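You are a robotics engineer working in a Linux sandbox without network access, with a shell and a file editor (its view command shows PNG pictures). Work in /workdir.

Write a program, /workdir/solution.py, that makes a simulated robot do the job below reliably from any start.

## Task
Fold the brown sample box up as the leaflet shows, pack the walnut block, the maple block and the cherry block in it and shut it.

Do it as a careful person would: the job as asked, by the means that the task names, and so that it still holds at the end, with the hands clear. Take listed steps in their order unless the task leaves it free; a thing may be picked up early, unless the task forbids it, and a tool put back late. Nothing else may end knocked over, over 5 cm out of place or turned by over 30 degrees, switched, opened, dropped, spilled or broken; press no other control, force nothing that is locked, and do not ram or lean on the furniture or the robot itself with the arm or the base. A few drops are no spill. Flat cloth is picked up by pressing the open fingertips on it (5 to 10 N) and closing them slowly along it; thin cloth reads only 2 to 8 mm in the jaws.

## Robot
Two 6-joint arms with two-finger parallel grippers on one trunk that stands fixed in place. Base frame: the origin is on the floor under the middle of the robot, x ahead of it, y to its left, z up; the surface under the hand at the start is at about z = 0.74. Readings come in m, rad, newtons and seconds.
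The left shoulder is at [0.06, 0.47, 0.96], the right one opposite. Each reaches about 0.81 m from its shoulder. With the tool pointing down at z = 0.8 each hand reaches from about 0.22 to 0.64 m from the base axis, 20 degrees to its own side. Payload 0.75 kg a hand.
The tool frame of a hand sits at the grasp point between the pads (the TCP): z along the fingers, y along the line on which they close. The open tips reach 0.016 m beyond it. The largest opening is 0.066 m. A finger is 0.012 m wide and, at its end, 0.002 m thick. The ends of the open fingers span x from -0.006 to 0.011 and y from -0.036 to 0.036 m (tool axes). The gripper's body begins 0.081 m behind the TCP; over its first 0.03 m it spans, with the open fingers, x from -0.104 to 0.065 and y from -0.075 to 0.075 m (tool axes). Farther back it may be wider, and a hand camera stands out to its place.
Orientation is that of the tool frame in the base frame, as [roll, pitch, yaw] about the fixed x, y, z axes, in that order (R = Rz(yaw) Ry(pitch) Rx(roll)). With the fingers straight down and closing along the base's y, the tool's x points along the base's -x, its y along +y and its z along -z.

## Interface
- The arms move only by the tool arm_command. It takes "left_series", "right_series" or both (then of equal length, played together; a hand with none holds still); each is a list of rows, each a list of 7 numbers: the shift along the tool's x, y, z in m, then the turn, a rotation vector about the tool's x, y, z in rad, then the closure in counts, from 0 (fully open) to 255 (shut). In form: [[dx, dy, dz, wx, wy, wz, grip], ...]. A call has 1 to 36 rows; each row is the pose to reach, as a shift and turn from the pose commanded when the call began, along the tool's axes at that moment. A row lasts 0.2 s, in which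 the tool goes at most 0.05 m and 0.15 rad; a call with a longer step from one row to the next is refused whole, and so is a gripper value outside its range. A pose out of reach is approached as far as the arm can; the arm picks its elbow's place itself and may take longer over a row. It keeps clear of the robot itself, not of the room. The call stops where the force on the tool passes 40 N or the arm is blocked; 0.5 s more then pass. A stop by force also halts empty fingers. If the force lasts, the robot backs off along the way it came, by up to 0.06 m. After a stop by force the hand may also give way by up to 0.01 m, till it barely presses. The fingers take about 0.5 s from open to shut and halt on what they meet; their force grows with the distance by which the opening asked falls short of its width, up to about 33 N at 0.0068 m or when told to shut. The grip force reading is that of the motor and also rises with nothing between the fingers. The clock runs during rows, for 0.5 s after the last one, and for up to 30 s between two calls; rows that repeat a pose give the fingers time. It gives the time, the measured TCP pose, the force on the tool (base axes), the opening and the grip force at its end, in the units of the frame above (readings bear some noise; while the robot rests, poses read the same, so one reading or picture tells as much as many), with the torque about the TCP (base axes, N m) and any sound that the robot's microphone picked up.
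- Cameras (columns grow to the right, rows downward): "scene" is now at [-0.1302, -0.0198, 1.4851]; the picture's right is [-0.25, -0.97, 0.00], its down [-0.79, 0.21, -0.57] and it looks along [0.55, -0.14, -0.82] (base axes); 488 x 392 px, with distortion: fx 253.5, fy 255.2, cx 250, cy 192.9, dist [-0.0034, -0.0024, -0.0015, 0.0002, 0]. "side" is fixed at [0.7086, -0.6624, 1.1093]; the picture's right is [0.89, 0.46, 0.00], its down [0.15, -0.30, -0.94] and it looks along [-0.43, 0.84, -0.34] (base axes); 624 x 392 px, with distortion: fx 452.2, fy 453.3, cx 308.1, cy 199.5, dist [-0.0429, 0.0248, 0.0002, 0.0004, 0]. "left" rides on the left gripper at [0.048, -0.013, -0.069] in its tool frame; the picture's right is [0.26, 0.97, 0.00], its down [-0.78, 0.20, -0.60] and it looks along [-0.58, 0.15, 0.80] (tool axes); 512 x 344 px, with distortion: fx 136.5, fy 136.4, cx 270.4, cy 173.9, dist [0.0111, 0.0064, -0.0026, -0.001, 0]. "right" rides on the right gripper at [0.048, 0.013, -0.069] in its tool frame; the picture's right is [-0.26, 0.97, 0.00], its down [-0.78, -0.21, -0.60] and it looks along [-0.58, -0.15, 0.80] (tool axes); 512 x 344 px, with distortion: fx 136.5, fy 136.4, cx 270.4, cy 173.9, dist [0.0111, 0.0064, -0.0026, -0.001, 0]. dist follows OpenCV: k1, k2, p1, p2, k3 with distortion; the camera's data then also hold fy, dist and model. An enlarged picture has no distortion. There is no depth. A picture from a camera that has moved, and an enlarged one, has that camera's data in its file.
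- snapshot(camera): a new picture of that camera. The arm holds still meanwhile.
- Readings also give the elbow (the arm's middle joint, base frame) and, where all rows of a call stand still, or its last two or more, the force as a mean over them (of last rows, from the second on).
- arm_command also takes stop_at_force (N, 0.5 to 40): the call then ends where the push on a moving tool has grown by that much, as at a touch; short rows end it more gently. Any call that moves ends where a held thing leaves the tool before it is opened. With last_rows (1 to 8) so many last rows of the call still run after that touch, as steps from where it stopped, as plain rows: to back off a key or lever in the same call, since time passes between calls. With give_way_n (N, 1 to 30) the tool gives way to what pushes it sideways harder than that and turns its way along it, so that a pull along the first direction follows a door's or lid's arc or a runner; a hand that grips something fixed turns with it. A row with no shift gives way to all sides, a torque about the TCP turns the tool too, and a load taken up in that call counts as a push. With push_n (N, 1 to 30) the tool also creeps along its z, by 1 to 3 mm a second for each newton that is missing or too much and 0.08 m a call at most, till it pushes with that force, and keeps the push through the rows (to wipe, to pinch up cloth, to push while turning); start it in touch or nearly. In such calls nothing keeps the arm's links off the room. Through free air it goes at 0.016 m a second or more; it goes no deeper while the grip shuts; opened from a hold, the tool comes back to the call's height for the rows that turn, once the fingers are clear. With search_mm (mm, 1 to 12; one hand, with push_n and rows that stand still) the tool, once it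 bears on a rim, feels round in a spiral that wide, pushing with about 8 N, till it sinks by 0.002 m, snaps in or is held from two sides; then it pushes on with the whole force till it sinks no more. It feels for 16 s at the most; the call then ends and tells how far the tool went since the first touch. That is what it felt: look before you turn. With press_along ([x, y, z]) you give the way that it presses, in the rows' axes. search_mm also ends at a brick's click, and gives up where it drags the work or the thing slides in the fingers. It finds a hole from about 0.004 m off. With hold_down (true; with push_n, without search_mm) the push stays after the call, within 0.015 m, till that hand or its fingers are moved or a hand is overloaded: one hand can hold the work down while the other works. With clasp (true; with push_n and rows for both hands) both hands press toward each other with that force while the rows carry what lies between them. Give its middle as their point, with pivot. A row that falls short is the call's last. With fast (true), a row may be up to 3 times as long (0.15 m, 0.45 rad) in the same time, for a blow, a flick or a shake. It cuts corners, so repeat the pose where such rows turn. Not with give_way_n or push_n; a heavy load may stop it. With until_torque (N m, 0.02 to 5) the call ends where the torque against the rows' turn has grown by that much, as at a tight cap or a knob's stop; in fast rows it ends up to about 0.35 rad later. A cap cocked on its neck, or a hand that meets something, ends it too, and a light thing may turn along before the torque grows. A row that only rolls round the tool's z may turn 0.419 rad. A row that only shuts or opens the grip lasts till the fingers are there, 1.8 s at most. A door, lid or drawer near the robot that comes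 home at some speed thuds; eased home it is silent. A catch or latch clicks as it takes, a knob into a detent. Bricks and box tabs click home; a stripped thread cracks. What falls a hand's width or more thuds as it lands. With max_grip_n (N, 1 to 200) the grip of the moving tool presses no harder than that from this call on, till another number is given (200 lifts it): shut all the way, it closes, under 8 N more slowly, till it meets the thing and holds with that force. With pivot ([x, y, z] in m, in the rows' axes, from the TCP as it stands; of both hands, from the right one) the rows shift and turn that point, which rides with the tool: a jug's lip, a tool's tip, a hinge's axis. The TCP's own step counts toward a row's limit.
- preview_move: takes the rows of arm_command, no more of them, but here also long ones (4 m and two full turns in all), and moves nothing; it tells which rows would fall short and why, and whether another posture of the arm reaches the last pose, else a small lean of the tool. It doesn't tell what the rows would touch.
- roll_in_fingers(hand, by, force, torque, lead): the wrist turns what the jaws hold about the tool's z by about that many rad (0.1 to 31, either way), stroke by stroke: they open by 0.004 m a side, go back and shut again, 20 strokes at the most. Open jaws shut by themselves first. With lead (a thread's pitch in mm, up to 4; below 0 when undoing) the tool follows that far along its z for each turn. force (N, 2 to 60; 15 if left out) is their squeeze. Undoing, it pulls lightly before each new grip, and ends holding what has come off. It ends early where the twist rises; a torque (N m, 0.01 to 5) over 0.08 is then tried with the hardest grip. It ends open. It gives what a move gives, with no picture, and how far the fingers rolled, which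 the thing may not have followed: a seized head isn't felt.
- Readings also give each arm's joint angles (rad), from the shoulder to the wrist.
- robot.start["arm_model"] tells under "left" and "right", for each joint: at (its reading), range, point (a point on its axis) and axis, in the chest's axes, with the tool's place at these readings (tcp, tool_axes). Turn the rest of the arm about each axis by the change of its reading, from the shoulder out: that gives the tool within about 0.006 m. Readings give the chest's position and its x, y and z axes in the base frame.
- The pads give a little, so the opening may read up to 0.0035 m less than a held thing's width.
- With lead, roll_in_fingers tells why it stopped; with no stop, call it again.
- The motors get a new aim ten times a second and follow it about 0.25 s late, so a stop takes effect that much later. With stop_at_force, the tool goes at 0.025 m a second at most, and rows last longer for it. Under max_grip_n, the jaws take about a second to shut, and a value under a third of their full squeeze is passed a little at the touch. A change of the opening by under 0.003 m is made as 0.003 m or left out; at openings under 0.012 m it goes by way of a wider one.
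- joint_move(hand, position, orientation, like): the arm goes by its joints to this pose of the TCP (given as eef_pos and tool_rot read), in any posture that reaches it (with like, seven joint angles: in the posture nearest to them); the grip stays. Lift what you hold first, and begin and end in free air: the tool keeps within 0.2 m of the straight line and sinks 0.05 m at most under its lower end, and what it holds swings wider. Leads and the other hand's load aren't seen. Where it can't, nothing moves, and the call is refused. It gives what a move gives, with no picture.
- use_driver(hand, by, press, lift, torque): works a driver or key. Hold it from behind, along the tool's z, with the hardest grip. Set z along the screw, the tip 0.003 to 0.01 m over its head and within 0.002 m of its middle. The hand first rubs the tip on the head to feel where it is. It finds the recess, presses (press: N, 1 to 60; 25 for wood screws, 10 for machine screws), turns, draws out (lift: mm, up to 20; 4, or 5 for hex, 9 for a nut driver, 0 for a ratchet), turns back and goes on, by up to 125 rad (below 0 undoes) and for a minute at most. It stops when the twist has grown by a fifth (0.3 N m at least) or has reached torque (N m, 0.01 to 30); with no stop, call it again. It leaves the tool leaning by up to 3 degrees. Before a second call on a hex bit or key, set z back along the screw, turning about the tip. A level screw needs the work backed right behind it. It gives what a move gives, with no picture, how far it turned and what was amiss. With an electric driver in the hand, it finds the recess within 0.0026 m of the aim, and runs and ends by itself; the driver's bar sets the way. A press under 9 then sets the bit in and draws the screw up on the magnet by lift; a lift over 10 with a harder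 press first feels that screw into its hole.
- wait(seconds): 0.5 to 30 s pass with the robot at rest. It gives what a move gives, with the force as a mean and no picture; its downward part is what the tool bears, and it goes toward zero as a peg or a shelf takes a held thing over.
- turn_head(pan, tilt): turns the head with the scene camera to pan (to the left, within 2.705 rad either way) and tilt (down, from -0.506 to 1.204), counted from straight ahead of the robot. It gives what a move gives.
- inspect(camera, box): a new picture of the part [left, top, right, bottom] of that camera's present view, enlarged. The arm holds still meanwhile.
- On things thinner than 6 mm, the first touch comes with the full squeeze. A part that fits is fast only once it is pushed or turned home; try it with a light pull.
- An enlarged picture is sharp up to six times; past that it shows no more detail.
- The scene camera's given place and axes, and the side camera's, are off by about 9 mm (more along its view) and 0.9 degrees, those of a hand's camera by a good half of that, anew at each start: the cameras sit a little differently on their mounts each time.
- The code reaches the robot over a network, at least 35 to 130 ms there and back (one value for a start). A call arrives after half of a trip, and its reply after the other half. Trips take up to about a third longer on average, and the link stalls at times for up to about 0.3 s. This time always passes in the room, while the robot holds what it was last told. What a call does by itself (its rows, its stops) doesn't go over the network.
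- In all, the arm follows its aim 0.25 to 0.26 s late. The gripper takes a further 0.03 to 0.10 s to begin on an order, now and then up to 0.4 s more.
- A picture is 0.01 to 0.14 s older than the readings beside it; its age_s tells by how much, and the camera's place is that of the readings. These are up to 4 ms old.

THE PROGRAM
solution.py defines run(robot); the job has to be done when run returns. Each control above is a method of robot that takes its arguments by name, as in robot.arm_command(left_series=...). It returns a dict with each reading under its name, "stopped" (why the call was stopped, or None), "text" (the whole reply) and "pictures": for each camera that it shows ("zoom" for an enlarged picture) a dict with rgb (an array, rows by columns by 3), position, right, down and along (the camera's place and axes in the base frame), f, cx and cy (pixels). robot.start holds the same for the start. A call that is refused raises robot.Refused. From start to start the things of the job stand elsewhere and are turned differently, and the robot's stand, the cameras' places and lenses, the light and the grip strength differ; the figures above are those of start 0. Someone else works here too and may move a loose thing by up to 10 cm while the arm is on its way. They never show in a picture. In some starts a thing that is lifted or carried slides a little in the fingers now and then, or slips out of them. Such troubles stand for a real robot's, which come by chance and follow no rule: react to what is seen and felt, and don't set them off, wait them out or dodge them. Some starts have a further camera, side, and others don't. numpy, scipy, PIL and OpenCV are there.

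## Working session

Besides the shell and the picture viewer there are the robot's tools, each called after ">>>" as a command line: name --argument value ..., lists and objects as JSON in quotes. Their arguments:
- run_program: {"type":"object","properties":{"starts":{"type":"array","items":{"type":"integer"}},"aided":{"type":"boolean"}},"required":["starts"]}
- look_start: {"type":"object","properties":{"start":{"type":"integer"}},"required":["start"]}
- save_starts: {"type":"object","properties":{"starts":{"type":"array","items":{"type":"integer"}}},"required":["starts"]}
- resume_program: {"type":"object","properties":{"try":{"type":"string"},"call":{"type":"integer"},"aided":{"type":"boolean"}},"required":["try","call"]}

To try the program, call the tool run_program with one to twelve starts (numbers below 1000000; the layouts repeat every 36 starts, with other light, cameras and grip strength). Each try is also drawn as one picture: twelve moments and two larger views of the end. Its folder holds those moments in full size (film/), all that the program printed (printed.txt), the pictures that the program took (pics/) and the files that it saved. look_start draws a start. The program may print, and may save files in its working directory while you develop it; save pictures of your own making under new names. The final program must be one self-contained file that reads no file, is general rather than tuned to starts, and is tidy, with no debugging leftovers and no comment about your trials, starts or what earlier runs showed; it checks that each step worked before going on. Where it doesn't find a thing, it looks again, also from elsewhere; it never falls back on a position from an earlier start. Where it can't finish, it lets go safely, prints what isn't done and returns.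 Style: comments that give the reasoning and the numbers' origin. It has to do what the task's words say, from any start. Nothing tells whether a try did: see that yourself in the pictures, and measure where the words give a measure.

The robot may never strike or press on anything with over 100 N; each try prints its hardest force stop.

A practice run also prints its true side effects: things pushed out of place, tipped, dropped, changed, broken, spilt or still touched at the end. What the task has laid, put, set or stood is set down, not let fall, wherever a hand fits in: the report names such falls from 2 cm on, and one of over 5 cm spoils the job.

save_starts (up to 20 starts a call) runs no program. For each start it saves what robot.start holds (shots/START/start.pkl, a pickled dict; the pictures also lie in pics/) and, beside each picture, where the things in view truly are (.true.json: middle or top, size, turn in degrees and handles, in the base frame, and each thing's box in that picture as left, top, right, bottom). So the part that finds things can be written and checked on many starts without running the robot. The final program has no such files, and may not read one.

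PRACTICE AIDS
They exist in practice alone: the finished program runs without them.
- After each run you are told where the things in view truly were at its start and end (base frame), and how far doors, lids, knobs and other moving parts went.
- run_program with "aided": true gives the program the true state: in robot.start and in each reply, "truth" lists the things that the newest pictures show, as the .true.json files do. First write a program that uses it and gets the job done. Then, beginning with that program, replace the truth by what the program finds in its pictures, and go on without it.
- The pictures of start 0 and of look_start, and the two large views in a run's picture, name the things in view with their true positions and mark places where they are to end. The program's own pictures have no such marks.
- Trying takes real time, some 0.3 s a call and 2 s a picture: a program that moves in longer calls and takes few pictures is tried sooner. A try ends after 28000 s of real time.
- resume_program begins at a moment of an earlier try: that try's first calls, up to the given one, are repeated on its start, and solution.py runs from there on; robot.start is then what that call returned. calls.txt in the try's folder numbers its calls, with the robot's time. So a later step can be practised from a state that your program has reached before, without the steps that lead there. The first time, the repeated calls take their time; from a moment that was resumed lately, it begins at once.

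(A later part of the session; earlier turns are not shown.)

```bash
cd /workdir; sed -n 1,300p src/d_job.py
```

```text
# ---------------------------------------------------------------- the job

BLOCKS = ("walnut", "maple", "cherry")
BLOCK = np.array([100, 36, 18]) * MM
# Here both arms reach all creases, and a hand at the near ones clears the robot's deck.
WORK = on_table(0.39, -0.108, 0)
UP = np.array([0, 0, 1.0])
# N m that a crease 150 mm long takes while it gives way.
CREASE_TORQUE = 0.24
# mm from the front crease to the inner wall's edge, and m that the jaws read on the finished front wall at most.
FRONT, DOUBLE_WALL = DEPTH["front wall"] + DEPTH["wall top"] + DEPTH["inner wall"], 0.0105
# Hand poses that look at the blank from many postures: x, y, z, lean's heading, lean, jaws' turn.
CALIBRATION = [(0.32, 0.22, 0.88, 90, 10, 60), (0.38, 0.10, 0.85, 170, 30, 0), (0.36, 0.0, 0.85, 115, 30, 30),
               (0.33, 0.10, 0.86, 120, 15, -40), (0.30, 0.18, 0.86, -30, 15, -70), (0.40, 0.12, 0.85, 60, 30, -70),
               (0.34, 0.02, 0.84, 120, 25, -130), (0.33, 0.16, 0.86, 70, 45, -90)]


def outline(place, half, step=0.01):
    """Points that cover a rectangle on the table."""
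    x, y = np.meshgrid(*(np.linspace(-h, h, int(2 * h / step) + 2) for h in half[:2]))
    return apply(place, np.column_stack([x.ravel(), y.ravel(), 0 * x.ravel()]))[:, :2]


def footprint(place):
    """Points that cover the flat blank."""
    return np.vstack([outline(place @ pose([0, y * MM, 0]), np.array(half) * MM)
                      for y, half in ((-3, (127, 134)), (203, (115, 70)), (68, (78, 248)))])


def gap(a, b):
    return cKDTree(a).query(b)[0].min()


class Job:
    slow = True

    def __init__(self, robot):
        self.robot, self.body = robot, Body(robot)
        self.left, self.right = self.arms = self.body.arms
        self.box, self.blocks, self.leaflet = None, {}, None

    # ------------------------------------------------------------ moving

    def move(self, paths, **options):
        """True if the paths were played to their end."""
        return not self.body.move(paths, **options)

    def rest(self, arm):
        return pose([0.32, -0.40 * arm.sign, 1.0], lean(0, 0, 0))

    def safe_height(self):
        return max(self.box.corners(name)[:, 2].max() for name in PANELS) + 0.045 if self.box else 0.9

    def rise(self, *arms):
        """Take the hands straight up till they are over everything."""
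        paths = {}
        for arm in arms:
            tip = arm.tip(arm.planned)
            # The push is let off first, or the rising fingers would drag the box along.
            paths[arm] = [Point(moved(tip, 0.002 * UP), step=0.0011),
                          Point(moved(tip, UP * max(self.safe_height() - tip[2, 3], 0.006)), step=0.015)]
        self.move(paths, max_grip_n=200)

    def travel(self, goals, opening=None):
        """Bring hands that are in free air over their goals."""
        for arm in goals:
            if arm.unsure:
                self.body.fix_aim(arm, moved(arm.tip(), 0.02 * UP))
        paths = {arm: [Point(moved(tip, UP * max(self.safe_height() - tip[2, 3], 0)), opening, step=0.04, by_joints=True)]
                 for arm, tip in goals.items()}
        if not self.move(paths, learn=True):
            raise Trouble("a hand was stopped on its way: " + str(self.body.reply["stopped"]))

    def retire(self, *arms):
        self.travel({arm: self.rest(arm) for arm in arms})

    @staticmethod
    def easiest(arm, options, lift=0.07):
        """Of equally good paths (lists of tip poses) the one in reach that rolls the wrist least."""
        rated = []
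        for tips in options:
            postures = [arm.joints_for(moved(tip, height * UP)) for tip in tips for height in (0, lift)]
            if all(q is not None and q[2] > 0.5 for q in postures):
                rated.append((np.abs(np.array(postures)[:, 5]).max(), len(rated), tips))
        return min(rated)[2] if rated else None

    def poke(self, arm, points, least=0):
        """Poses of a shut hand at these points, leaning to its own side as little as reach allows."""
        for by in range(least, 46, 5):
            tips = self.easiest(arm, [[pose(p, lean(-90 * arm.sign, by, 90 * arm.sign)) for p in points]])
            if tips:
                return tips
        return None

    def press(self, goals, force):
        """Set shut fingertips down at their goals and leave them pressing."""
        self.travel(goals, 0.0)
        return self.move({arm: [Point(moved(tip, 0.006 * UP), step=0.015), Point(tip, push=-force * UP, step=0.003)]
                          for arm, tip in goals.items()})

    def hold(self, arm, x, y, most=30, force=21):
        """Pin the box to the table. The hand leans out of the other's way, with its big camera behind it."""
        for by in range(most, -1, -5):
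            tip = pose(self.box.at(x, y, 5), self.box.place[:3, :3] @ lean(-90 * arm.sign, by, -90 * arm.sign))
            q = arm.joints_for(tip)
            if q is not None and q[4] > 0.5:
                return self.press({arm: tip}, force)
        raise Trouble(f"the box is out of the {arm.name} hand's reach")

    # ------------------------------------------------------------ blocks

    def grips(self, arm, places, most=20, height=6, lift=0.07):
        """Tip poses for holding a block across its width at each of its places, or None."""
        for by in range(0, most + 1, 5):
            options = []
            for way, turn in itertools.product((1, -1), (0, 180)):
                grip = pose([0, 0, height * MM - BLOCK[2] / 2 + 0.006 * np.sin(np.radians(by))], lean(0, way * by, turn))
                for ends in itertools.product((0, np.pi), repeat=len(places) - 1):
                    options.append([place @ pose(R=rot_z(end)) @ grip for place, end in zip(places, (0, *ends))])
            tips = self.easiest(arm, options, lift)
            if tips:
                return tips
        return None

    def off_leaflet(self, tip):
        """Whether an open hand at this pose is clear of the leaflet, which leans back by 30 degrees."""
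        corners = apply(tip, np.array([(0, 42, 0), (0, -42, 0), (20, 80, -97), (20, -80, -97), (-20, 80, -97),
                                       (-20, -80, -97), (-104, 20, -115), (-104, -20, -115), (66, 0, -80)]) * MM)
        foot, low, high = self.leaflet
        beside = (corners[:, 1] < low - 0.05) | (corners[:, 1] > high + 0.05)
        return (beside | (corners[:, 0] < foot - 0.015 + 0.4 * (corners[:, 2] - TABLE))).all()

    def free_spot(self, name, arm):
        """The nearest place on this arm's side where a block is out of the way of the folding."""
        taken = np.vstack([footprint(blend(self.box.place, WORK, s)) for s in (0, 0.33, 0.67, 1)]
                          + [footprint(on_table(WORK[0, 3], -0.04, 0)), outline(WORK, (0.04, 0.6))]
                          + [outline(place, BLOCK / 2) for other, place in self.blocks.items() if other != name])
        middle = np.mean(self.leaflet[1:])
        spots = [on_table(x, y * -arm.sign, 0, BLOCK[2] / 2) for y in np.arange(0.2, 0.62, 0.01) for x in (0.51, 0.53)]
        for spot in spots:
            # The table is 1.17 m wide, and the leaflet stands at its middle.
            if (abs(spot[1, 3] - middle) < 0.53 and gap(taken, outline(spot, BLOCK / 2)) > 0.033
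                    and (spot[0, 3] + 0.07 < self.leaflet[0] or abs(spot[1, 3] - middle) > 0.26)):
                return spot
        return None

    def pull(self, name):
        """Draw a block that is too far out toward the nearer arm, with a fingertip on its top."""
        top = self.blocks[name][:3, 3] + UP * (BLOCK[2] / 2 + 0.002)
        arm = min(self.arms, key=lambda a: np.linalg.norm(a.shoulder - top))
        toward = np.degrees(np.arctan2(*(arm.shoulder - top)[1::-1]))
        others = np.vstack([footprint(self.box.place)] + [outline(p, BLOCK / 2) for n, p in self.blocks.items() if n != name])
        ways = [0.05 * heading(toward + turn) for turn in (0, -25, 25, -50, 50)]
        way = max(ways, key=lambda w: min(gap(others, outline(moved(self.blocks[name], w), BLOCK / 2)), 0.02))
        # A finger near the leading edge would tip the block up, so it bears behind the middle.
        top = top - 0.013 * unit(way)
        for by in range(20, 56, 5):
            tips = self.easiest(arm, [[pose(p, lean(toward, by, toward + 180)) for p in (top, top + way)]])
            if tips:
                self.press({arm: tips[0]}, 8)
                self.move({arm: [Point(tips[1], push=-8 * UP + 3 * unit(way), step=0.006)]})
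                self.rise(arm)
                return self.retire(arm)
        raise Trouble(f"the {name} block is out of reach")

    def carry(self, name, arm, tips, height, grip=25):
        """Take a block at the first pose and set it down at the second; False if it was lost."""
        start, end = tips
        self.travel({arm: moved(start, 0.07 * UP)}, OPEN)
        if not self.still_there(name, arm):
            return False
        held = self.move({arm: [Point(moved(start, 0.02 * UP), step=0.015), Point(start, step=0.006)]})
        held = held and self.move({arm: [Point(start, 0.0, dwell=4)]}, max_grip_n=grip) and 0.03 < arm.width < 0.04
        held = held and self.move({arm: [Point(moved(start, height * UP), step=0.012),
                                         Point(moved(end, height * UP), step=0.025, by_joints=True)]}) and arm.width > 0.03
        if held:
            self.move({arm: [Point(moved(end, 0.006 * UP), step=0.012), Point(moved(end, -0.001 * UP), step=0.003, dwell=1)]})
        self.move({arm: [Point(arm.tip(arm.planned), 0.041, dwell=2)]})
        self.rise(arm)
        return held

    def clear_table(self):
        """The blank has to be pulled out to where the blocks lie, so they are put aside first."""
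        parked = set()
        for _ in range(12):
            self.find_blocks()
            todo = [name for name in BLOCKS if name not in parked]
            if not todo:
                return
            plans = []
            for name, arm in itertools.product(todo, self.arms):
                spot = self.free_spot(name, arm)
                tips = spot is not None and self.grips(arm, [self.blocks[name], spot], 25)
                if tips and self.off_leaflet(tips[0]):
                    plans.append((np.linalg.norm(self.blocks[name][:3, 3] - arm.shoulder), name, arm, tips))
            if plans:
                _, name, arm, tips = min(plans, key=lambda plan: plan[0])
                if self.carry(name, arm, tips, 0.03):
                    parked.add(name)
                self.retire(arm)
            else:
                self.pull(min(todo, key=lambda name: self.blocks[name][0, 3]))
        raise Trouble("the blocks could not be put aside")

    # ------------------------------------------------------------ placing the box

    def place_box(self, left_at, right_at, within=0.012):
        """Slide the box to the work place under two fingertips; each takes the first of its spots in reach."""
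        for _ in range(4):
            there = Box(WORK)
            if max(np.linalg.norm(self.box.at(0, y) - there.at(0, y)) for y in (-130, 270)) < within:
                return
            paths = {}
            for arm, spots in ((self.left, left_at), (self.right, right_at)):
                for spot in spots:
                    ends = [box.at(*spot, 5) for box in (self.box, there)]
                    if arm not in paths and ends[0][0] > 0.26 and self.poke(arm, ends, 15):
                        paths[arm] = self.poke(arm, ends, 15)
            if len(paths) < 2:
                break
            self.press({arm: tips[0] for arm, tips in paths.items()}, 10)
            ways = {arm: tips[1][:3, 3] - tips[0][:3, 3] for arm, tips in paths.items()}
            longest = max(np.linalg.norm(way) for way in ways.values())
            # Card slides on the table with a friction of 0.4.
            self.move({arm: [Point(blend(*paths[arm], s), push=-10 * UP + 4 * unit(ways[arm]), step=1)
                             for s in np.linspace(0, 1, int(longest / 0.006) + 3)] for arm in paths})
            self.rise(*self.arms)
            self.retire(*self.arms)
            self.look()
        raise Trouble("the box could not be brought to the work place")

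    def place_blank(self):
        self.look()
        self.place_box([(x, y) for x in (0, 30, 60, 100) for y in (220, 180)], [(x, y) for x in (0, 30, 60, 100) for y in (-50, -10)])

    # ------------------------------------------------------------ ways to fold

    def other(self, arm):
        return self.right if arm is self.left else self.left

    def plan(self, arm, path, least=0):
        """`path(aside)` for the least lean toward the shoulder at which the arm is not stretched out."""
        for stretch in (0.75, 0.45):
            for aside in range(least, 36, 5):
                points = path(aside)
                tips = [point.tip for point in points] + [moved(point.tip, 0.06 * UP) for point in (points[0], points[-1])]
                postures = [arm.joints_for(tip) for tip in tips]
                if all(q is not None and q[2] > stretch and q[4] > 0.25 for q in postures):
                    return points
        raise Trouble(f"the box is out of the {arm.name} hand's reach")

    def stance(self, arm, name, along, back=0, face=1):
        """The frame at a spot on a crease (or `back` mm behind it), and a function that places the hand in it."""
        crease = self.box.crease(name)
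        lengthwise = int(abs(crease[0, 0]) > 0.7)
        crease = moved(crease, (self.box.place[:3, lengthwise] * along - crease[:3, 0] * back) * MM)
        toward = np.sign((arm.shoulder - crease[:3, 3]) @ crease[:3, 1])
        # The hand's small camera faces the other hand or, with the jaws along the box, the robot.
        facing = np.array([0, face * arm.sign, 0]) if lengthwise else np.array([-1, 0, 0])
        flip = np.sign(across(crease, 0, 0, 0)[:3, 0] @ facing)
        return crease, lambda u, z, width, tilt, aside: across(crease, u, z, width, tilt, aside * toward, flip)

    def push_over(self, arm, name, along, depth, start, peak, stay=0, back=0, grip=7):
        """Take a panel from `start` to `peak` degrees with the outer finger, and let it spring back."""
        crease, hand = self.stance(arm, name, along, back)
        out, force, lever = crease[:3, 0], 1.6 * grip, depth - 14
        low = min(depth * cos_sin(start)[1], 14)

        def point(angle, aside):
            c, s = cos_sin(angle)
            late = 1 if start > 35 else np.clip((angle - 45) / 25, 0, 1)
            under = low + (14 - low) * late
            u, z = (depth * c - 0.14 * under, depth * s - under) if angle < 82 else (lever * c, lever * s)
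            bend = CREASE_TORQUE * min((angle - start) / 14, 1) / ((depth if angle < 82 else lever) * MM)
            push = late * bend * (c * UP - s * out) + (1 - late) * ((bend - force * s) / max(c, 0.3) * UP - force * out)
            return Point(hand(u + 1.5 * s, z - 1.5 * c, 56 - 12 * late, 8, aside), push=push, step=0.008)

        angles = np.linspace(start, peak, int(np.radians(peak - start) * depth / 5) + 2)
        first, *arc = self.plan(arm, lambda aside: [point(angle, aside) for angle in angles])
        gap = moved(first.tip, out * (0.006 if start > 35 else 0))
        touch = -4 * UP * (low < 14)
        self.travel({arm: gap}, OPEN)
        going = self.move({arm: [Point(moved(gap, 0.006 * UP), step=0.012), Point(gap, push=touch, step=0.003)]})
        going = going and self.move({arm: [Point(gap, 0.056, 0.3 * first.push + touch, dwell=1),
                                           Point(first.tip, 0.044, first.push + touch, dwell=3)]}, max_grip_n=grip)
        going = going and self.move({arm: arc})
        self.note("peak", arm)
        if going:
            if stay:
                self.robot.wait(seconds=stay)
            self.move({arm: [Point(p.tip, step=0.01) for p, angle in zip(arc, angles[1:]) if angle > set_after(peak)][::-2]})
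        self.move({arm: [Point(moved(arm.tip(arm.planned), 0.005 * out), OPEN, dwell=1)]}, max_grip_n=200)
        self.rise(arm)

    def pinch(self, arm, wall, along, motions, least=0, face=-1, push=0):
        """Take a standing wall by its faces and move it as `motions` (functions of the hand's pose) say."""
        angle, reach = self.box.angles[wall], DEPTH[wall] - 22
        c, s = cos_sin(angle)
```

```bash
cd /workdir; sed -n 300,578p src/d_job.py; cat src/z_dev.py
```

```text
        c, s = cos_sin(angle)
        hand = self.stance(arm, wall, along, face=face)[1]

        def path(aside):
            tip = hand(reach * c - 3.4 * (wall == "front wall"), reach * s - 2, 0, 90 - angle, aside)
            return [Point(tip, step=0.012)] + [Point(motion(tip), push=-push * UP, step=0.012) for motion in motions]

        first, *rest = self.plan(arm, path, least)
        self.travel({arm: first.tip}, 0.034)
        going = self.move({arm: [first]}) and self.move({arm: [Point(first.tip, 0.0, dwell=4)]}, max_grip_n=25)
        if going and self.slow and len(rest) > 6:
            self.move({arm: rest[:7]})
            self.note("rolled", arm)
            rest = rest[7:]
        return going and self.move({arm: rest})

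    def let_go(self, arm):
        tip = arm.tip(arm.planned)
        self.move({arm: [Point(tip, dwell=1), Point(tip, 0.034, dwell=1), Point(tip @ pose([0, 0, -0.035]), step=0.012)]},
                  max_grip_n=200)

    def tip_over(self, name, spot, arm, wall, along, by=42, follow=1.0):
        """First bend of a panel that one hand pins, while the other raises the box by a wall."""
        self.hold(self.other(arm), *spot, 25)
        crease = self.box.crease(name)

        def tipped(angle, tip):
            return pose((turn(crease, -angle) @ tip)[:3, 3], (turn(crease, -follow * angle) @ tip)[:3, :3])

        angles = np.r_[np.linspace(0, by, 8)[1:], np.linspace(by, set_after(by), 5)[1:]]
        self.pinch(arm, wall, along, [functools.partial(tipped, angle) for angle in angles])
        self.let_go(arm)
        self.rise(*self.arms)

    def shift_box(self, y, within=0.012):
        """Slide the box by a wall till it lies square, with its floor's middle at this y."""
        there = on_table(WORK[0, 3], y, 0)
        for _ in range(3):
            if max(np.linalg.norm(self.box.at(0, s) - Box(there).at(0, s)) for s in (-130, 270)) < within:
                return
            arm = self.right if self.box.place[1, 3] + y < 0 else self.left
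            slide = there @ inverse(self.box.place)
            wall = "near side" if self.box.angles["near side"] > 60 else "far side"
            self.pinch(arm, wall, 0, [lambda tip: slide @ tip])
            self.let_go(arm)
            self.rise(arm)
            self.retire(arm)
            self.look()

    def sweep(self, name, arm, spot, along, peak, stay=0, depth=None, grip=7):
        """Fold a panel that stands off the table, while the other hand pins its parent."""
        self.hold(self.other(arm), *spot)
        self.look()
        self.push_over(arm, name, along, depth or DEPTH[name], self.box.angles[name], peak, stay, grip=grip)
        self.rise(self.other(arm))

    def until(self, name, angle, action, tries=3):
        """Repeat an action till the panel stays at this angle or over."""
        for _ in range(tries):
            if self.box.angles[name] >= angle:
                return
            action()
            self.retire(*self.arms)
            self.look()
        if self.box.angles[name] < angle:
            raise Trouble(f"the {name} does not stay up")

    # ------------------------------------------------------------ the leaflet's steps

    def lever_up(self):
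        """First bend of the far side: it is pinned, and the rest of the blank is raised by the opposite edge."""
        self.hold(self.right, 97, 30, 15)
        self.push_over(self.left, "near side", 30, 163 + DEPTH["near side"], 0, 45, back=163)
        self.rise(self.right)

    def far_side(self):
        self.until("far side", 7, self.lever_up)
        self.until("far side", 79, lambda: self.sweep("far side", self.right, (-15, 35), -45, 166, 30))

    def near_side(self):
        self.shift_box(WORK[1, 3])
        self.until("near side", 7, lambda: self.tip_over("near side", (-97, 55), self.right, "far side", -25))
        self.until("near side", 79, lambda: self.sweep("near side", self.right, (22, 35), -45, 160, 30))

    def swing_ear(self, name, arm, peak=163):
        """Push an ear round its upright crease with shut fingers that reach 15 mm under its top edge.
        The other hand holds its side wall, which would else lean in and wedge the ear's foot on the card."""
        wall, holder = PANELS[name][0], self.other(arm)
        # Held at 86 degrees, the wall keeps the ear's end 4 mm higher than an upright one would.
        back = min(86 - self.box.angles[wall], 0)
        lean_out = turn(self.box.crease(wall), back)
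        held = self.pinch(holder, wall, 38 * arm.sign, [lambda tip: lean_out @ tip], 30, 1, 8)
        self.look()
        crease = moved(self.box.crease(name), self.box.panel(wall)[:3, 0] * 0.02)
        start = self.box.angles[name]

        def point(angle, clear, aside):
            R = self.box.place[:3, :3] @ lean(-90 * arm.sign, aside, -90 * arm.sign)
            ear = crease @ pose(R=rot_y(-np.radians(angle)))
            # There the shut fingers are 22 mm wide and 15 mm thick.
            half = np.abs(ear[:3, 2] @ R[:, :2]) @ [11, 7.5] + 1.5
            tip = pose(apply(ear, np.array([33, 0, -half - clear]) * MM), R) @ pose([0, 0, 0.015])
            return Point(tip, push=2.5 * ear[:3, 2] * (clear == 0), step=0.008)

        there, back = np.linspace(start, peak, 17), np.linspace(peak, set_after(peak), 6)[1:]
        path = self.plan(arm, lambda aside: [point(start, 10, aside)] + [point(a, 0, aside) for a in there]
                         + [point(a, 5, aside) for a in back], 25)
        self.travel({arm: path[0].tip}, 0.0)
        if held:
            for part in (path[:7], path[7:12], path[12:18]):
                self.move({arm: part})
                self.note("ear", arm)
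            self.move({arm: path[18:]})
        self.rise(arm)
        self.let_go(holder)
        self.rise(holder)

    def fold_ears(self):
        for end, arm in (("front", self.right), ("back", self.left)):
            for name in (f"near {end} ear", f"far {end} ear"):
                self.shift_box(-0.04, 0.02)
                self.until(name, 76, lambda: self.swing_ear(name, arm), 2)

    def roll_over(self):
        """Push the inner wall over the ears with the inner finger, while the outer one backs the front wall."""
        arm = self.right
        self.hold(self.left, 0, 50)
        self.look()
        crease, hand = self.stance(arm, "front wall", 45)
        out = crease[:3, 0]

        def point(u, z, width, tilt=0, push=(0, 0, 0), shut=False):
            """A waypoint with the inner finger's end at (u, z) mm from the front wall's crease."""
            c, s = cos_sin(tilt)
            return Point(hand(u + width * c, z - width * s, width, tilt, 0), 0.0 if shut else width * MM, push, step=0.006)

        up, over, down = [], [], []
        for angle in np.linspace(self.box.angles["front wall"] - 6, 90, 12):
            c, s = cos_sin(angle)
            up.append(point(FRONT * c + 3.5, FRONT * s - 18, 40, 20, 3 * (c * UP - s * out)))
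        for angle in np.linspace(0, 90, 10)[1:]:
            c, s = cos_sin(angle)
            over.append(point(-32 * s + 3.5 * c, 45 + 32 * c + 1.5 * s, 40, 20, -8 * (c * out + s * UP) - 2 * out))
        # The finger works down the wall's face to near its edge, for the longest lever. The tabs meet the floor at 66 degrees.
        for angle in np.linspace(0, 66, 12)[1:]:
            c, s = cos_sin(angle)
            lever, tilt = min(30 + angle / 4.5, 41), 20 * max(1 - angle / 50, 0)
            inward = 6.8 + lever * c + 1.5 * s
            down.append(point(-inward, 44 - lever * s + 1.5 * c, (inward + 2.5) / cos_sin(tilt)[0], tilt, -(2 + 5 * c) * UP))
        self.travel({arm: up[0].tip}, 0.04)
        self.move({arm: up + over})
        for _ in range(3):
            self.move({arm: down})
            # Lifting while the jaws shut takes the load off the tabs, which else would jam on the floor.
            self.move({arm: [point(-16, 7, 18, 0, 4 * out, True)] * 2 + [point(-9, 8, 11, 0, 4 * (out + UP), True)] * 4})
            if arm.width > DOUBLE_WALL:
                self.move({arm: [point(-9, 8, 11, 0, 6 * out + lift * UP, True) for lift in (12, 12, -3, -3) * 3]})
            self.note("squeeze", arm)
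            if arm.width < DOUBLE_WALL:
                break
            self.move({arm: [point(-35, 9, 38), point(-37, 25, 40), over[-1]]})
        else:
            raise Trouble("the inner wall does not go down")
        self.seat_tabs(point(-8.3, 7, 10, shut=True))

    def seat_tabs(self, squeeze):
        """The tabs are a push fit: the right hand keeps them over their slots, the left presses on the wall's top."""
        self.move({self.right: [squeeze] * 6}, max_grip_n=8)
        self.body.heard = ""
        for y, force in ((-76, 24), (-78, 28), (-74, 30)):
            self.rise(self.left)
            top = pose(self.box.at(-62, y, 47), self.box.place[:3, :3] @ lean(140, 38, 50))
            self.press({self.left: top}, 10)
            self.move({self.left: [Point(top, push=-force * UP, dwell=3)]})
            self.move({self.right: [squeeze] * 6}, max_grip_n=5)
            self.note("seat", self.left)
            if self.body.heard.count("click") >= 2:
                break
        self.move({self.right: [Point(squeeze.tip, 0.03, dwell=2)]}, max_grip_n=200)
        self.rise(*self.arms)
        if "click" not in self.body.heard:
            raise Trouble("the tabs do not click home")

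    def front_up(self):
        self.shift_box(-0.04)
        self.look()
        for grip in (7, 9):
            if self.box.angles["front wall"] < 35:
                self.sweep("front wall", self.right, (0, 45), 0, 92, depth=FRONT, grip=grip)
                self.retire(*self.arms)
                self.look()
        self.until("front wall", 5, lambda: self.tip_over("front wall", (0, -100), self.left, "near side", 40, 32, 0.5))
        self.until("front wall", 35, lambda: self.sweep("front wall", self.right, (0, 45), 0, 92, depth=FRONT))

    def front_roll(self):
        self.until("inner wall", 75, self.roll_over, 1)

    def wings(self):
        self.shift_box(WORK[1, 3])
        self.until("near wing", 8, lambda: self.tip_over("near wing", (-90, 185), self.right, "far side", 45))
        self.until("far wing", 8, lambda: self.tip_over("far wing", (90, 185), self.right, "near side", 45))
        self.until("near wing", 82, lambda: self.sweep("near wing", self.left, (22, 165), 27, 170, 15))
        self.until("far wing", 82, lambda: self.sweep("far wing", self.left, (-15, 165), 27, 170, 15))

    flap_peak = 145

    def flap(self):
        self.shift_box(-0.125, 0.02)
        self.until("flap", 8, lambda: self.tip_over("flap", (0, 294), self.right, "front wall", 0, 32, 0.7))
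        self.until("flap", set_after(self.flap_peak) - 10, lambda: self.sweep("flap", self.left, (-40, 176), 42, self.flap_peak))

    def hold_front(self):
        self.press({self.right: pose(self.box.at(0, -73.5, 50), self.box.place[:3, :3] @ lean(-90, 40, -90))}, 18)

    def back_up(self):
        self.hold_front()
        self.look()
        self.push_over(self.left, "back wall", 0, DEPTH["back wall"] + DEPTH["lid"] + 1.5, self.box.angles["back wall"], 93, grip=5)
        self.rise(self.right)

    def back_wall(self):
        self.shift_box(-0.02, 0.02)
        self.until("back wall", 30, self.back_up)

    def packed(self, name):
        corners = apply(inverse(self.box.place) @ self.blocks[name], np.array(list(itertools.product((-0.5, 0.5), repeat=3))) * BLOCK)
        return (np.abs(corners[:, :2]) < [0.072, 0.068]).all() and corners[:, 2].max() < 0.04

    def pack(self):
        for name, x in zip(BLOCKS, (43, -43, 0)):
            for _ in range(4):
                self.find_blocks()
                if self.packed(name):
                    break
                slot = self.box.place @ pose([x * MM, 0.002, (CARD + BLOCK[2]) / 2], rot_z(np.pi / 2))
                for arm in sorted(self.arms, key=lambda a: np.linalg.norm(a.shoulder - self.blocks[name][:3, 3])):
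                    lift = self.safe_height() - TABLE - 0.025 if arm is self.left else 0.06
                    tips = self.grips(arm, [self.blocks[name], slot], 30, 8, lift + 0.02)
                    if tips:
                        self.carry(name, arm, tips, lift)
                        self.retire(arm)
                        break
        self.find_blocks()

    def on_lid(self, back, lid, clear=0):
        """A shut finger on the lid's outside, 18 mm from its end, when the two creases are at these angles."""
        panel = Box(self.box.place, {"back wall": back, "lid": lid}).panel("lid")
        R = self.box.place[:3, :3] @ lean(90, np.interp(back + lid, (90, 170), (45, 30)), 90)
        half = 1.5 + 6 * abs(panel[:3, 2] @ R[:, 0]) + clear
        return pose(apply(panel, np.array([DEPTH["lid"] - 18, 0, -half]) * MM), R)

    def shut(self):
        arm = self.left
        self.hold_front()
        self.look()
        start = self.box.angles["back wall"]
        first = self.on_lid(start, self.box.angles["lid"], 25)
        self.travel({arm: first @ pose([0, 0, -0.05])}, 0.0)
        self.move({arm: [Point(first @ pose([0, 0, -0.05]), step=0.015), Point(first, step=0.01)]
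                   + [Point(self.on_lid(a, 0), step=0.012) for a in np.linspace(start, 90, 9)]})
        self.note("lid", arm)
        for part in ((0, 30), (30, 50), (50, 65)):
            self.move({arm: [Point(self.on_lid(91, a), step=0.01) for a in np.linspace(*part, 5)]})
            self.note("lid", arm)
        tip = self.right.tip(self.right.planned)
        self.move({self.right: [Point(moved(tip, 0.002 * UP), step=0.001), Point(tip @ pose([0, 0, -0.06]), step=0.01)]})
        for part in ((65, 74), (74, 80), (80, 86), (86, 90)):
            self.move({arm: [Point(self.on_lid(91, a), push=-3 * UP, step=0.005) for a in np.linspace(*part, 3)]})
            self.note("lid", arm)
        self.move({arm: [Point(self.on_lid(90, 90), push=-20 * UP, dwell=5)]})
        self.note("home", arm)
        self.robot.wait(seconds=30)
        self.move({arm: [Point(self.on_lid(90, 90, 2), step=0.001), Point(self.on_lid(90, 80), step=0.002)]})
        self.note("off", arm)
        self.move({arm: [Point(self.on_lid(90, 45), step=0.005)]})
        self.note("off", arm)
        self.rise(*self.arms)
        self.retire(*self.arms)
        self.look()


# ---------------------------------------------------------------- dev harness
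import pickle, time, os, traceback, copy
np.set_printoptions(precision=3, suppress=True, linewidth=170)
def truth_name(n):
    n=n.replace('brown sample box ','').replace('right','far').replace('left','near').replace('lid wing','wing').replace('lid flap','flap')
    return n
def short(n): return ''.join(w[0] for w in n.replace('wing','Wing').split()) if ' ' in n else n
class Rec:
    def __init__(s,robot):
        s._r=robot; s.start=robot.start; s.Refused=robot.Refused; s.log=[]; s.truth={}; s.n=0; s.base=0; s.tag=''; s.t0=time.time(); s.fresh=set(); s.said={}
        s._tr(robot.start)
    def _tr(s,r):
        t=r.get('truth')
        if t is None: return
        if isinstance(t,dict): t=t['things']
        s.fresh=set()
        for x in t:
            k=truth_name(x['name']); s.truth[k]=x; s.fresh.add(k)
    def __getattr__(s,k):
        if k.startswith('_'): raise AttributeError(k)
        def f(**a):
            r=getattr(s._r,k)(**a); s.n+=1; s._tr(r)
            keep=dict(r)
            if 'pictures' in keep: keep['pictures']={c:dict(p,rgb=cv2.imencode('.png',p['rgb'])[1]) for c,p in (r['pictures'] or {}).items()}
            s.log.append(dict(call=k,args=a,r=keep,tag=s.tag,n=s.base+s.n,extra=s.extra() if keep.get('pictures') else None))
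            ex=[l for l in r['text'].split('\n') if l and k in('arm_command','wait','joint_move') and not l.startswith(('left_','right_','time','chest','head','left joints','right joints','stops so far'))]
            if ex: print('  !',s.base+s.n,s.tag,[x[:160] for x in ex])
            return r
        return f
    def extra(s): return None
    def place(s):
        b=s.truth['brown sample box']; yaw=np.radians(b['yaw'])
        if all(k in s.fresh for k in('front wall','back wall')):
            d=np.subtract(s.truth['back wall']['pivot'],s.truth['front wall']['pivot']); y2=np.arctan2(-d[0],d[1])
            yaw+=np.clip(0.7*wrap(y2-yaw),-0.009,0.009)
        return on_table(b['centre'][0],b['centre'][1],yaw)
    def angles(s): return {k:s.truth[k]['now'] for k in PANELS if k in s.truth}
    def block(s,n):
        b=s.truth[n+' block']; return on_table(b['centre'][0],b['centre'][1],np.radians(b['yaw']),b['centre'][2]-TABLE)
    def state(s):
        b=s.truth['brown sample box']
        return '%s y%g t%g '%(b['centre'][:2],b['yaw'],b.get('tilt',0))+' '.join('%s%s=%.0f'%(short(k),'' if k in s.fresh else '?',v) for k,v in s.angles().items() if abs(v)>0.6 and abs(v-s.said.get(k,0))>1.5 and not s.said.update({k:v}))
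class Aided(Job):
    verbose=True
    def hand_view(s,arm):
        v=View(s.robot.snapshot(camera=arm.name)['pictures'][arm.name])
        v.cam=inverse(arm.chain(arm.q)[0]@TIP)@v.told
        v.pose=arm.tip()@v.cam@arm.mount
        for k in (1,-1): v.hide(apply(arm.tip(),finger_corners(k,arm.width)),9)
        return v
    def zoom(s,P,half=0.2,camera='scene'):
        if camera not in s.cams:
            s.cams[camera]=View(s.robot.snapshot(camera=camera)['pictures'][camera])
        v=s.cams[camera]; u=v.pixels(np.array(P,float)); a=v.height/v.width; h=max(half*v.f[0]/np.linalg.norm(P-v.pose[:3,3]),v.width/12+.5)
        u=np.clip(u,[h,h*a],[v.width-1-h,v.height-1-h*a])
        return s.robot.inspect(camera=camera,box=[int(u[0]-h),int(u[1]-h*a),int(u[0]+h),int(u[1]+h*a)])
    def begin(s):
        r=s.robot; s.cams={}; s.G=np.eye(4)
        r.turn_head(pan=0.0,tilt=1.0)
        for arm in s.arms: s.body.fix_aim(arm,s.rest(arm))
        s.zoom([0.42,0.05,TABLE],0.5); s.zoom([0.32,0.1,TABLE],0.3)
        B=B0=r.place(); shots=[]; blank=np.array([B0[0,3],B0[1,3],yaw_of(B0)])
        for arm in s.arms:
            m=-arm.sign
            for x,y,z,az,tilt,jaws in CALIBRATION:
                s.body.move({arm:[Point(pose([x,m*y,z],lean(m*az,tilt,m*jaws)),step=0.035,by_joints=True)]},learn=True)
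                v=s.hand_view(arm); X,info,n,share=search_blank(v,inverse(v.pose)@B)
                if n>40 and share>0.7:
                    shots.append((arm,arm.q.copy(),v.cam,X,info)); B,chi=calibrate(s.arms,shots,blank)
            s.retire(arm)
        s.zoom([0.32,0.1,TABLE],0.3)
        print('cal',len(shots),'chi max',chi.max().round(1),'moved',(r.place()-B0)[:2,3])
        s.G=B@inverse(r.place()); print('G',untwist(s.G)*1000)
        v=s.cams['scene']; X,Y=np.meshgrid(np.arange(0.5,0.8,0.003),np.arange(-0.4,0.6,0.003),indexing='ij')
        im=sample(v.rgb,v.pixels(np.stack([X,Y,X*0+TABLE],-1))).min(-1); n,lab,st,_=cv2.connectedComponentsWithStats((im>0.72*np.percentile(im,95)).astype(np.uint8))
        k=1+st[1:,4].argmax(); foot=X[lab==k].min(); row=(lab==k)&(X<foot+0.03); s.leaflet=(foot-0.01,Y[row].min(),Y[row].max()); print('leaflet',np.round(s.leaflet,3))
        s.look()
    def look(s):
        s.zoom(s.box.at(0,65) if s.box else [0.32,0.1,TABLE],0.29)
        s.box=Box(s.G@s.robot.place(),s.robot.angles())
        if s.verbose: print('    look',s.robot.base+s.robot.n,s.robot.state())
    def find_blocks(s):
        s.zoom([0.48,0.05,TABLE],0.55)
        s.blocks={n:s.G@s.robot.block(n) for n in BLOCKS}; s.box=Box(s.G@s.robot.place(),s.robot.angles())
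        print('    blocks',[(n,*p[:3,3].round(3).tolist(),round(np.degrees(yaw_of(p)))) for n,p in s.blocks.items()])
    def still_there(s,name,arm):
        s.hand_view(arm); return apart(s.G@s.robot.block(name),s.blocks[name])[0]<0.005
    def note(s,what,arm,info=(),half=0.16):
        s.zoom(s.box.at(0,65),0.29)
        print('  ',what,s.robot.base+s.robot.n,((apply(inverse(s.box.place),arm.tip()[:3,3]))*1e3).round(1),((arm.tip()-arm.tip(arm.planned))[:3,3]*1e3).round(1),'w%.1f g%.1f'%(arm.width*1e3,s.body.reply[arm.name+'_gripper_force']),arm.force,s.robot.state())
    def mark(s,name):
        n=s.robot.base+s.robot.n
        s.marks[name]=copy.deepcopy(dict(n=n,arms=[a.__dict__ for a in s.arms],truth=s.robot.truth,job=plain({k:v for k,v in s.__dict__.items() if k not in('robot','body','left','right','arms','marks')})))
        print('MARK',name,n,'t %.0f'%s.body.reply['time'])
def plain(x):
    if isinstance(x,(Box,View)): return ('obj',type(x).__name__,x.__dict__)
    if isinstance(x,dict): return {k:plain(v) for k,v in x.items()}
    return x
def unplain(x):
    if isinstance(x,tuple) and len(x)==3 and isinstance(x[0],str) and x[0]=='obj':
        o=object.__new__(globals()[x[1]]); o.__dict__.update(x[2]); return o
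    if isinstance(x,dict): return {k:unplain(v) for k,v in x.items()}
    return x
def play(robot,steps,source=None,cls=None,quiet=False):
    """source: (glob of runs, mark): the run whose mark matches the present readings is taken."""
    import glob
    import sys; real=sys.stdout
    if quiet: sys.stdout=open('out.txt','w')
    robot=Rec(robot); job=(cls or Aided)(robot); job.marks={}
    if source:
        best=[]
        for f in glob.glob('/workdir/runs/%s/marks.pkl'%source[0]):
            m=pickle.load(open(f,'rb')).get(source[1])
            if m: best.append((sum(np.abs(a.q-c['q']).sum() for a,c in zip(job.arms,m['arms'])),f,m))
        d,f,m=min(best,key=lambda b:b[0]); print('resumed',f,source[1],round(d,4))
        for a,c in zip(job.arms,m['arms']): a.__dict__.update(c)
        job.body.read(robot.start); job.__dict__.update(unplain(m['job'])); robot.base=m['n']
        for k,v in m['truth'].items(): robot.truth.setdefault(k,v)
    robot.extra=lambda:dict(q=[a.q.copy() for a in job.arms],width=[a.width for a in job.arms],cal=[(a.offsets,a.shift,a.mount) for a in job.arms],G=getattr(job,'G',None),truth=copy.deepcopy(robot.truth),fresh=set(robot.fresh),box=job.box and (job.box.place.copy(),dict(job.box.angles)))
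    try:
        for step in steps:
            name=step if isinstance(step,str) else step.__name__
            robot.tag=name; print('==',name)
            getattr(job,step)() if isinstance(step,str) else step(job)
            job.mark(name)
    except Exception: traceback.print_exc(file=__import__('sys').stdout)
    job.mark('end')
    pickle.dump(job.marks,open('marks.pkl','wb')); pickle.dump(robot.log,open('log.pkl','wb'))
    sys.stdout.flush(); sys.stdout=real
    print('real s',round(time.time()-robot.t0),'calls',robot.n)
```

>>> resume_program --try "037_start5" --call 328 --aided true

```text
start 5: the program ran to its end; ended at 919 s after 93 calls; force stops 3, the hardest at 62 N; side effects: none; picture: runs/038_start5/film.png
truly, at the start (base frame, m): brown sample box middle [0.329, 0.026, 0.741], turned 23.0 degrees; walnut block middle [0.564, 0.159, 0.749], turned -75.0 degrees; brown sample box inside top [0.328, 0.028, 0.743], turned 23.0 degrees; maple block middle [0.552, 0.032, 0.749], turned -17.0 degrees; cherry block middle [0.608, -0.079, 0.749], turned -91.0 degrees; brown sample box left front ear middle [0.276, -0.113, 0.741], turned to -0.0 degrees (shut 90.0, open 0.0); brown sample box inner wall middle [0.391, -0.117, 0.741], turned to 0.0 degrees (shut 90.0, open 0.0); brown sample box wall top middle [0.381, -0.093, 0.741], turned to -0.0 degrees (shut 90.0, open 0.0); brown sample box front wall middle [0.371, -0.069, 0.741], turned to -0.0 degrees (shut 90.0, open 0.0); brown sample box left side middle [0.234, -0.015, 0.741], turned to 0.0 degrees (shut 90.0, open 0.0); brown sample box right front ear middle [0.467, -0.03, 0.741], turned to -0.0 degrees (shut 90.0, open 0.0); brown sample box back wall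 middle [0.288, 0.122, 0.741], turned to -0.0 degrees (shut 90.0, open 0.0); brown sample box left back ear middle [0.193, 0.08, 0.741], turned to 0.0 degrees (shut 90.0, open 0.0); brown sample box lid middle [0.248, 0.213, 0.741], turned to -0.0 degrees (shut 90.0, open 0.0); brown sample box left lid wing middle [0.161, 0.178, 0.741], turned to 0.0 degrees (shut 90.0, open 0.0); brown sample box right side middle [0.425, 0.068, 0.741], turned to 0.0 degrees (shut 90.0, open 0.0)
truly, at the end (base frame, m): brown sample box middle [0.392, -0.011, 0.742], turned 0.0 degrees; walnut block middle [0.531, 0.337, 0.749], turned 0.0 degrees; brown sample box inside top [0.392, -0.009, 0.743], turned 0.0 degrees; maple block middle [0.529, 0.418, 0.749], turned 0.0 degrees; cherry block middle [0.532, -0.336, 0.749], turned -179.0 degrees; brown sample box lid flap middle [0.392, 0.273, 0.759], turned to 77.7 degrees (shut 90.0, open 0.0); brown sample box left lid wing middle [0.314, 0.195, 0.759], turned to 87.8 degrees (shut 90.0, open 0.0); brown sample box lid middle [0.392, 0.192, 0.741], turned to 0.0 degrees (shut 90.0, open 0.0); brown sample box right lid wing middle [0.468, 0.195, 0.759], turned to 93.0 degrees (shut 90.0, open 0.0); brown sample box wall top middle [0.392, -0.089, 0.787], turned to 88.2 degrees (shut 90.0, open 0.0); brown sample box left front ear middle [0.34, -0.089, 0.763], turned to 89.6 degrees (shut 90.0, open 0.0); brown sample box front wall middle [0.392, -0.093, 0.764], turned to 89.4 degrees (shut 90.0, open 0.0); brown sample box inner wall middle [0.392, -0.086, 0.765], turned to 90.9 degrees (shut 90.0, open 0.0); brown sample box right front ear middle [0.445, -0.089, 0.764], turned to 89.6 degrees (shut 90.0, open 0.0); brown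 sample box left back ear middle [0.336, 0.07, 0.763], turned to 83.7 degrees (shut 90.0, open 0.0); brown sample box back wall middle [0.392, 0.093, 0.742], turned to -0.1 degrees (shut 90.0, open 0.0)
truly, parts that move: brown sample box left front ear turns from 90 (shut) to 0 (open) degrees: -0 at the start, -0 to 96.5 on the way, 89.6 at the end; brown sample box inner wall turns from 90 (shut) to 0 (open) degrees: 0 at the start, 0 to 110 on the way, 90.9 at the end; brown sample box wall top turns from 90 (shut) to 0 (open) degrees: -0 at the start, -0 to 97.7 on the way, 88.2 at the end; brown sample box front wall turns from 90 (shut) to 0 (open) degrees: -0 at the start, -0 to 90.6 on the way, 89.4 at the end; brown sample box left side turns from 90 (shut) to 0 (open) degrees: 0 at the start, 0 to 91.7 on the way, 91.7 at the end; brown sample box right front ear turns from 90 (shut) to 0 (open) degrees: -0 at the start, -0 to 97.9 on the way, 89.6 at the end; brown sample box back wall turns from 90 (shut) to 0 (open) degrees: -0 at the start, -3.4 to 0.3 on the way, -0.1 at the end; brown sample box left back ear turns from 90 (shut) to 0 (open) degrees: 0 at the start, 0 to 84.1 on the way, 83.7 at the end
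real s 174 calls 93
```

```bash
cd /workdir; cat runs/038_start5/out.txt | cut -c1-220
```

```text
resumed /workdir/runs/037_start5/marks.pkl wings 0.0122
== flap
    look 336 [0.392, -0.12] y1 t0 fw=89 wt=91 iw=88 fs=90 ns=92 ffe=90 nfe=90 fbe?=83 nbe?=84 fW=93 nW=88
   rolled 343 [  1.1 -15.5 205. ] [ 1.1 -2.6 -2.3] w8.9 g22.3 [-14.8 -19.9  -6.9] [0.393, -0.074] y1 t26 lid=-3 flap=37
    look 348 [0.393, -0.121] y1 t0 flap=8
   rolled 355 [  1.  -15.4 205.2] [ 1.  -3.1 -1.9] w8.9 g22.3 [-15.3 -19.6  -7.1] [0.394, -0.074] y1 t26 iw=91 flap=38
    look 360 [0.395, -0.123] y1 t0 wt=88 flap=8
    look 363 [0.395, -0.123] y1 t0 
   peak 368 [ 40.3 235.5  15.6] [-1.7 -4.1 -1.7] w45.1 g0.0 [-8.1  9.3  7.6] [0.393, -0.124] y0 t0 flap=150
    look 374 [0.393, -0.124] y0 t0 flap=78
MARK flap 374 t 839
== back_wall
    look 382 [0.39, -0.014] y0 t0 
    look 385 [0.39, -0.014] y0 t0 
  ! 387 back_wall ['stopped in row 8 (left hand): the force on the tool passed its limit at 49 N (the readings are from after the stop); the commanded pose is now the measured one']
   peak 388 [ -0.7 247.1  41.8] [0. 0. 0.] w65.8 g0.0 [-4.7  2.   2.9] [0.391, -0.014] y0 t0 flap=86
    look 395 [0.391, -0.012] y0 t0 flap=78
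    look 398 [0.391, -0.012] y0 t0 
  ! 400 back_wall ['stopped in row 8 (left hand): the force on the tool passed its limit at 53 N (the readings are from after the stop); the commanded pose is now the measured one']
   peak 401 [  0.4 242.1  42. ] [0. 0. 0.] w65.5 g0.0 [ 0.4 -3.2  3. ] [0.392, -0.012] y0 t0 flap=92
    look 408 [0.392, -0.011] y0 t0 flap=78
    look 411 [0.392, -0.011] y0 t0 
  ! 413 back_wall ['stopped in row 7 (left hand): the force on the tool passed its limit at 62 N (the readings are from after the stop); the commanded pose is now the measured one']
   peak 414 [ -0.2 250.3  41.2] [0. 0. 0.] w66.0 g0.1 [-6.3  2.3 -0.6] [0.392, -0.011] y0 t0 flap=81
    look 421 [0.392, -0.011] y0 t0 flap=78
Traceback (most recent call last):
  File "solution.py", line 1261, in play
    getattr(job,step)() if isinstance(step,str) else step(job)
    ~~~~~~~~~~~~~~~~~^^
  File "solution.py", line 1079, in back_wall
    self.until("back wall", 30, self.back_up)
    ~~~~~~~~~~^^^^^^^^^^^^^^^^^^^^^^^^^^^^^^^
  File "solution.py", line 922, in until
    raise Trouble(f"the {name} does not stay up")
<run_path>.Trouble: the back wall does not stay up
MARK end 421 t 919
```

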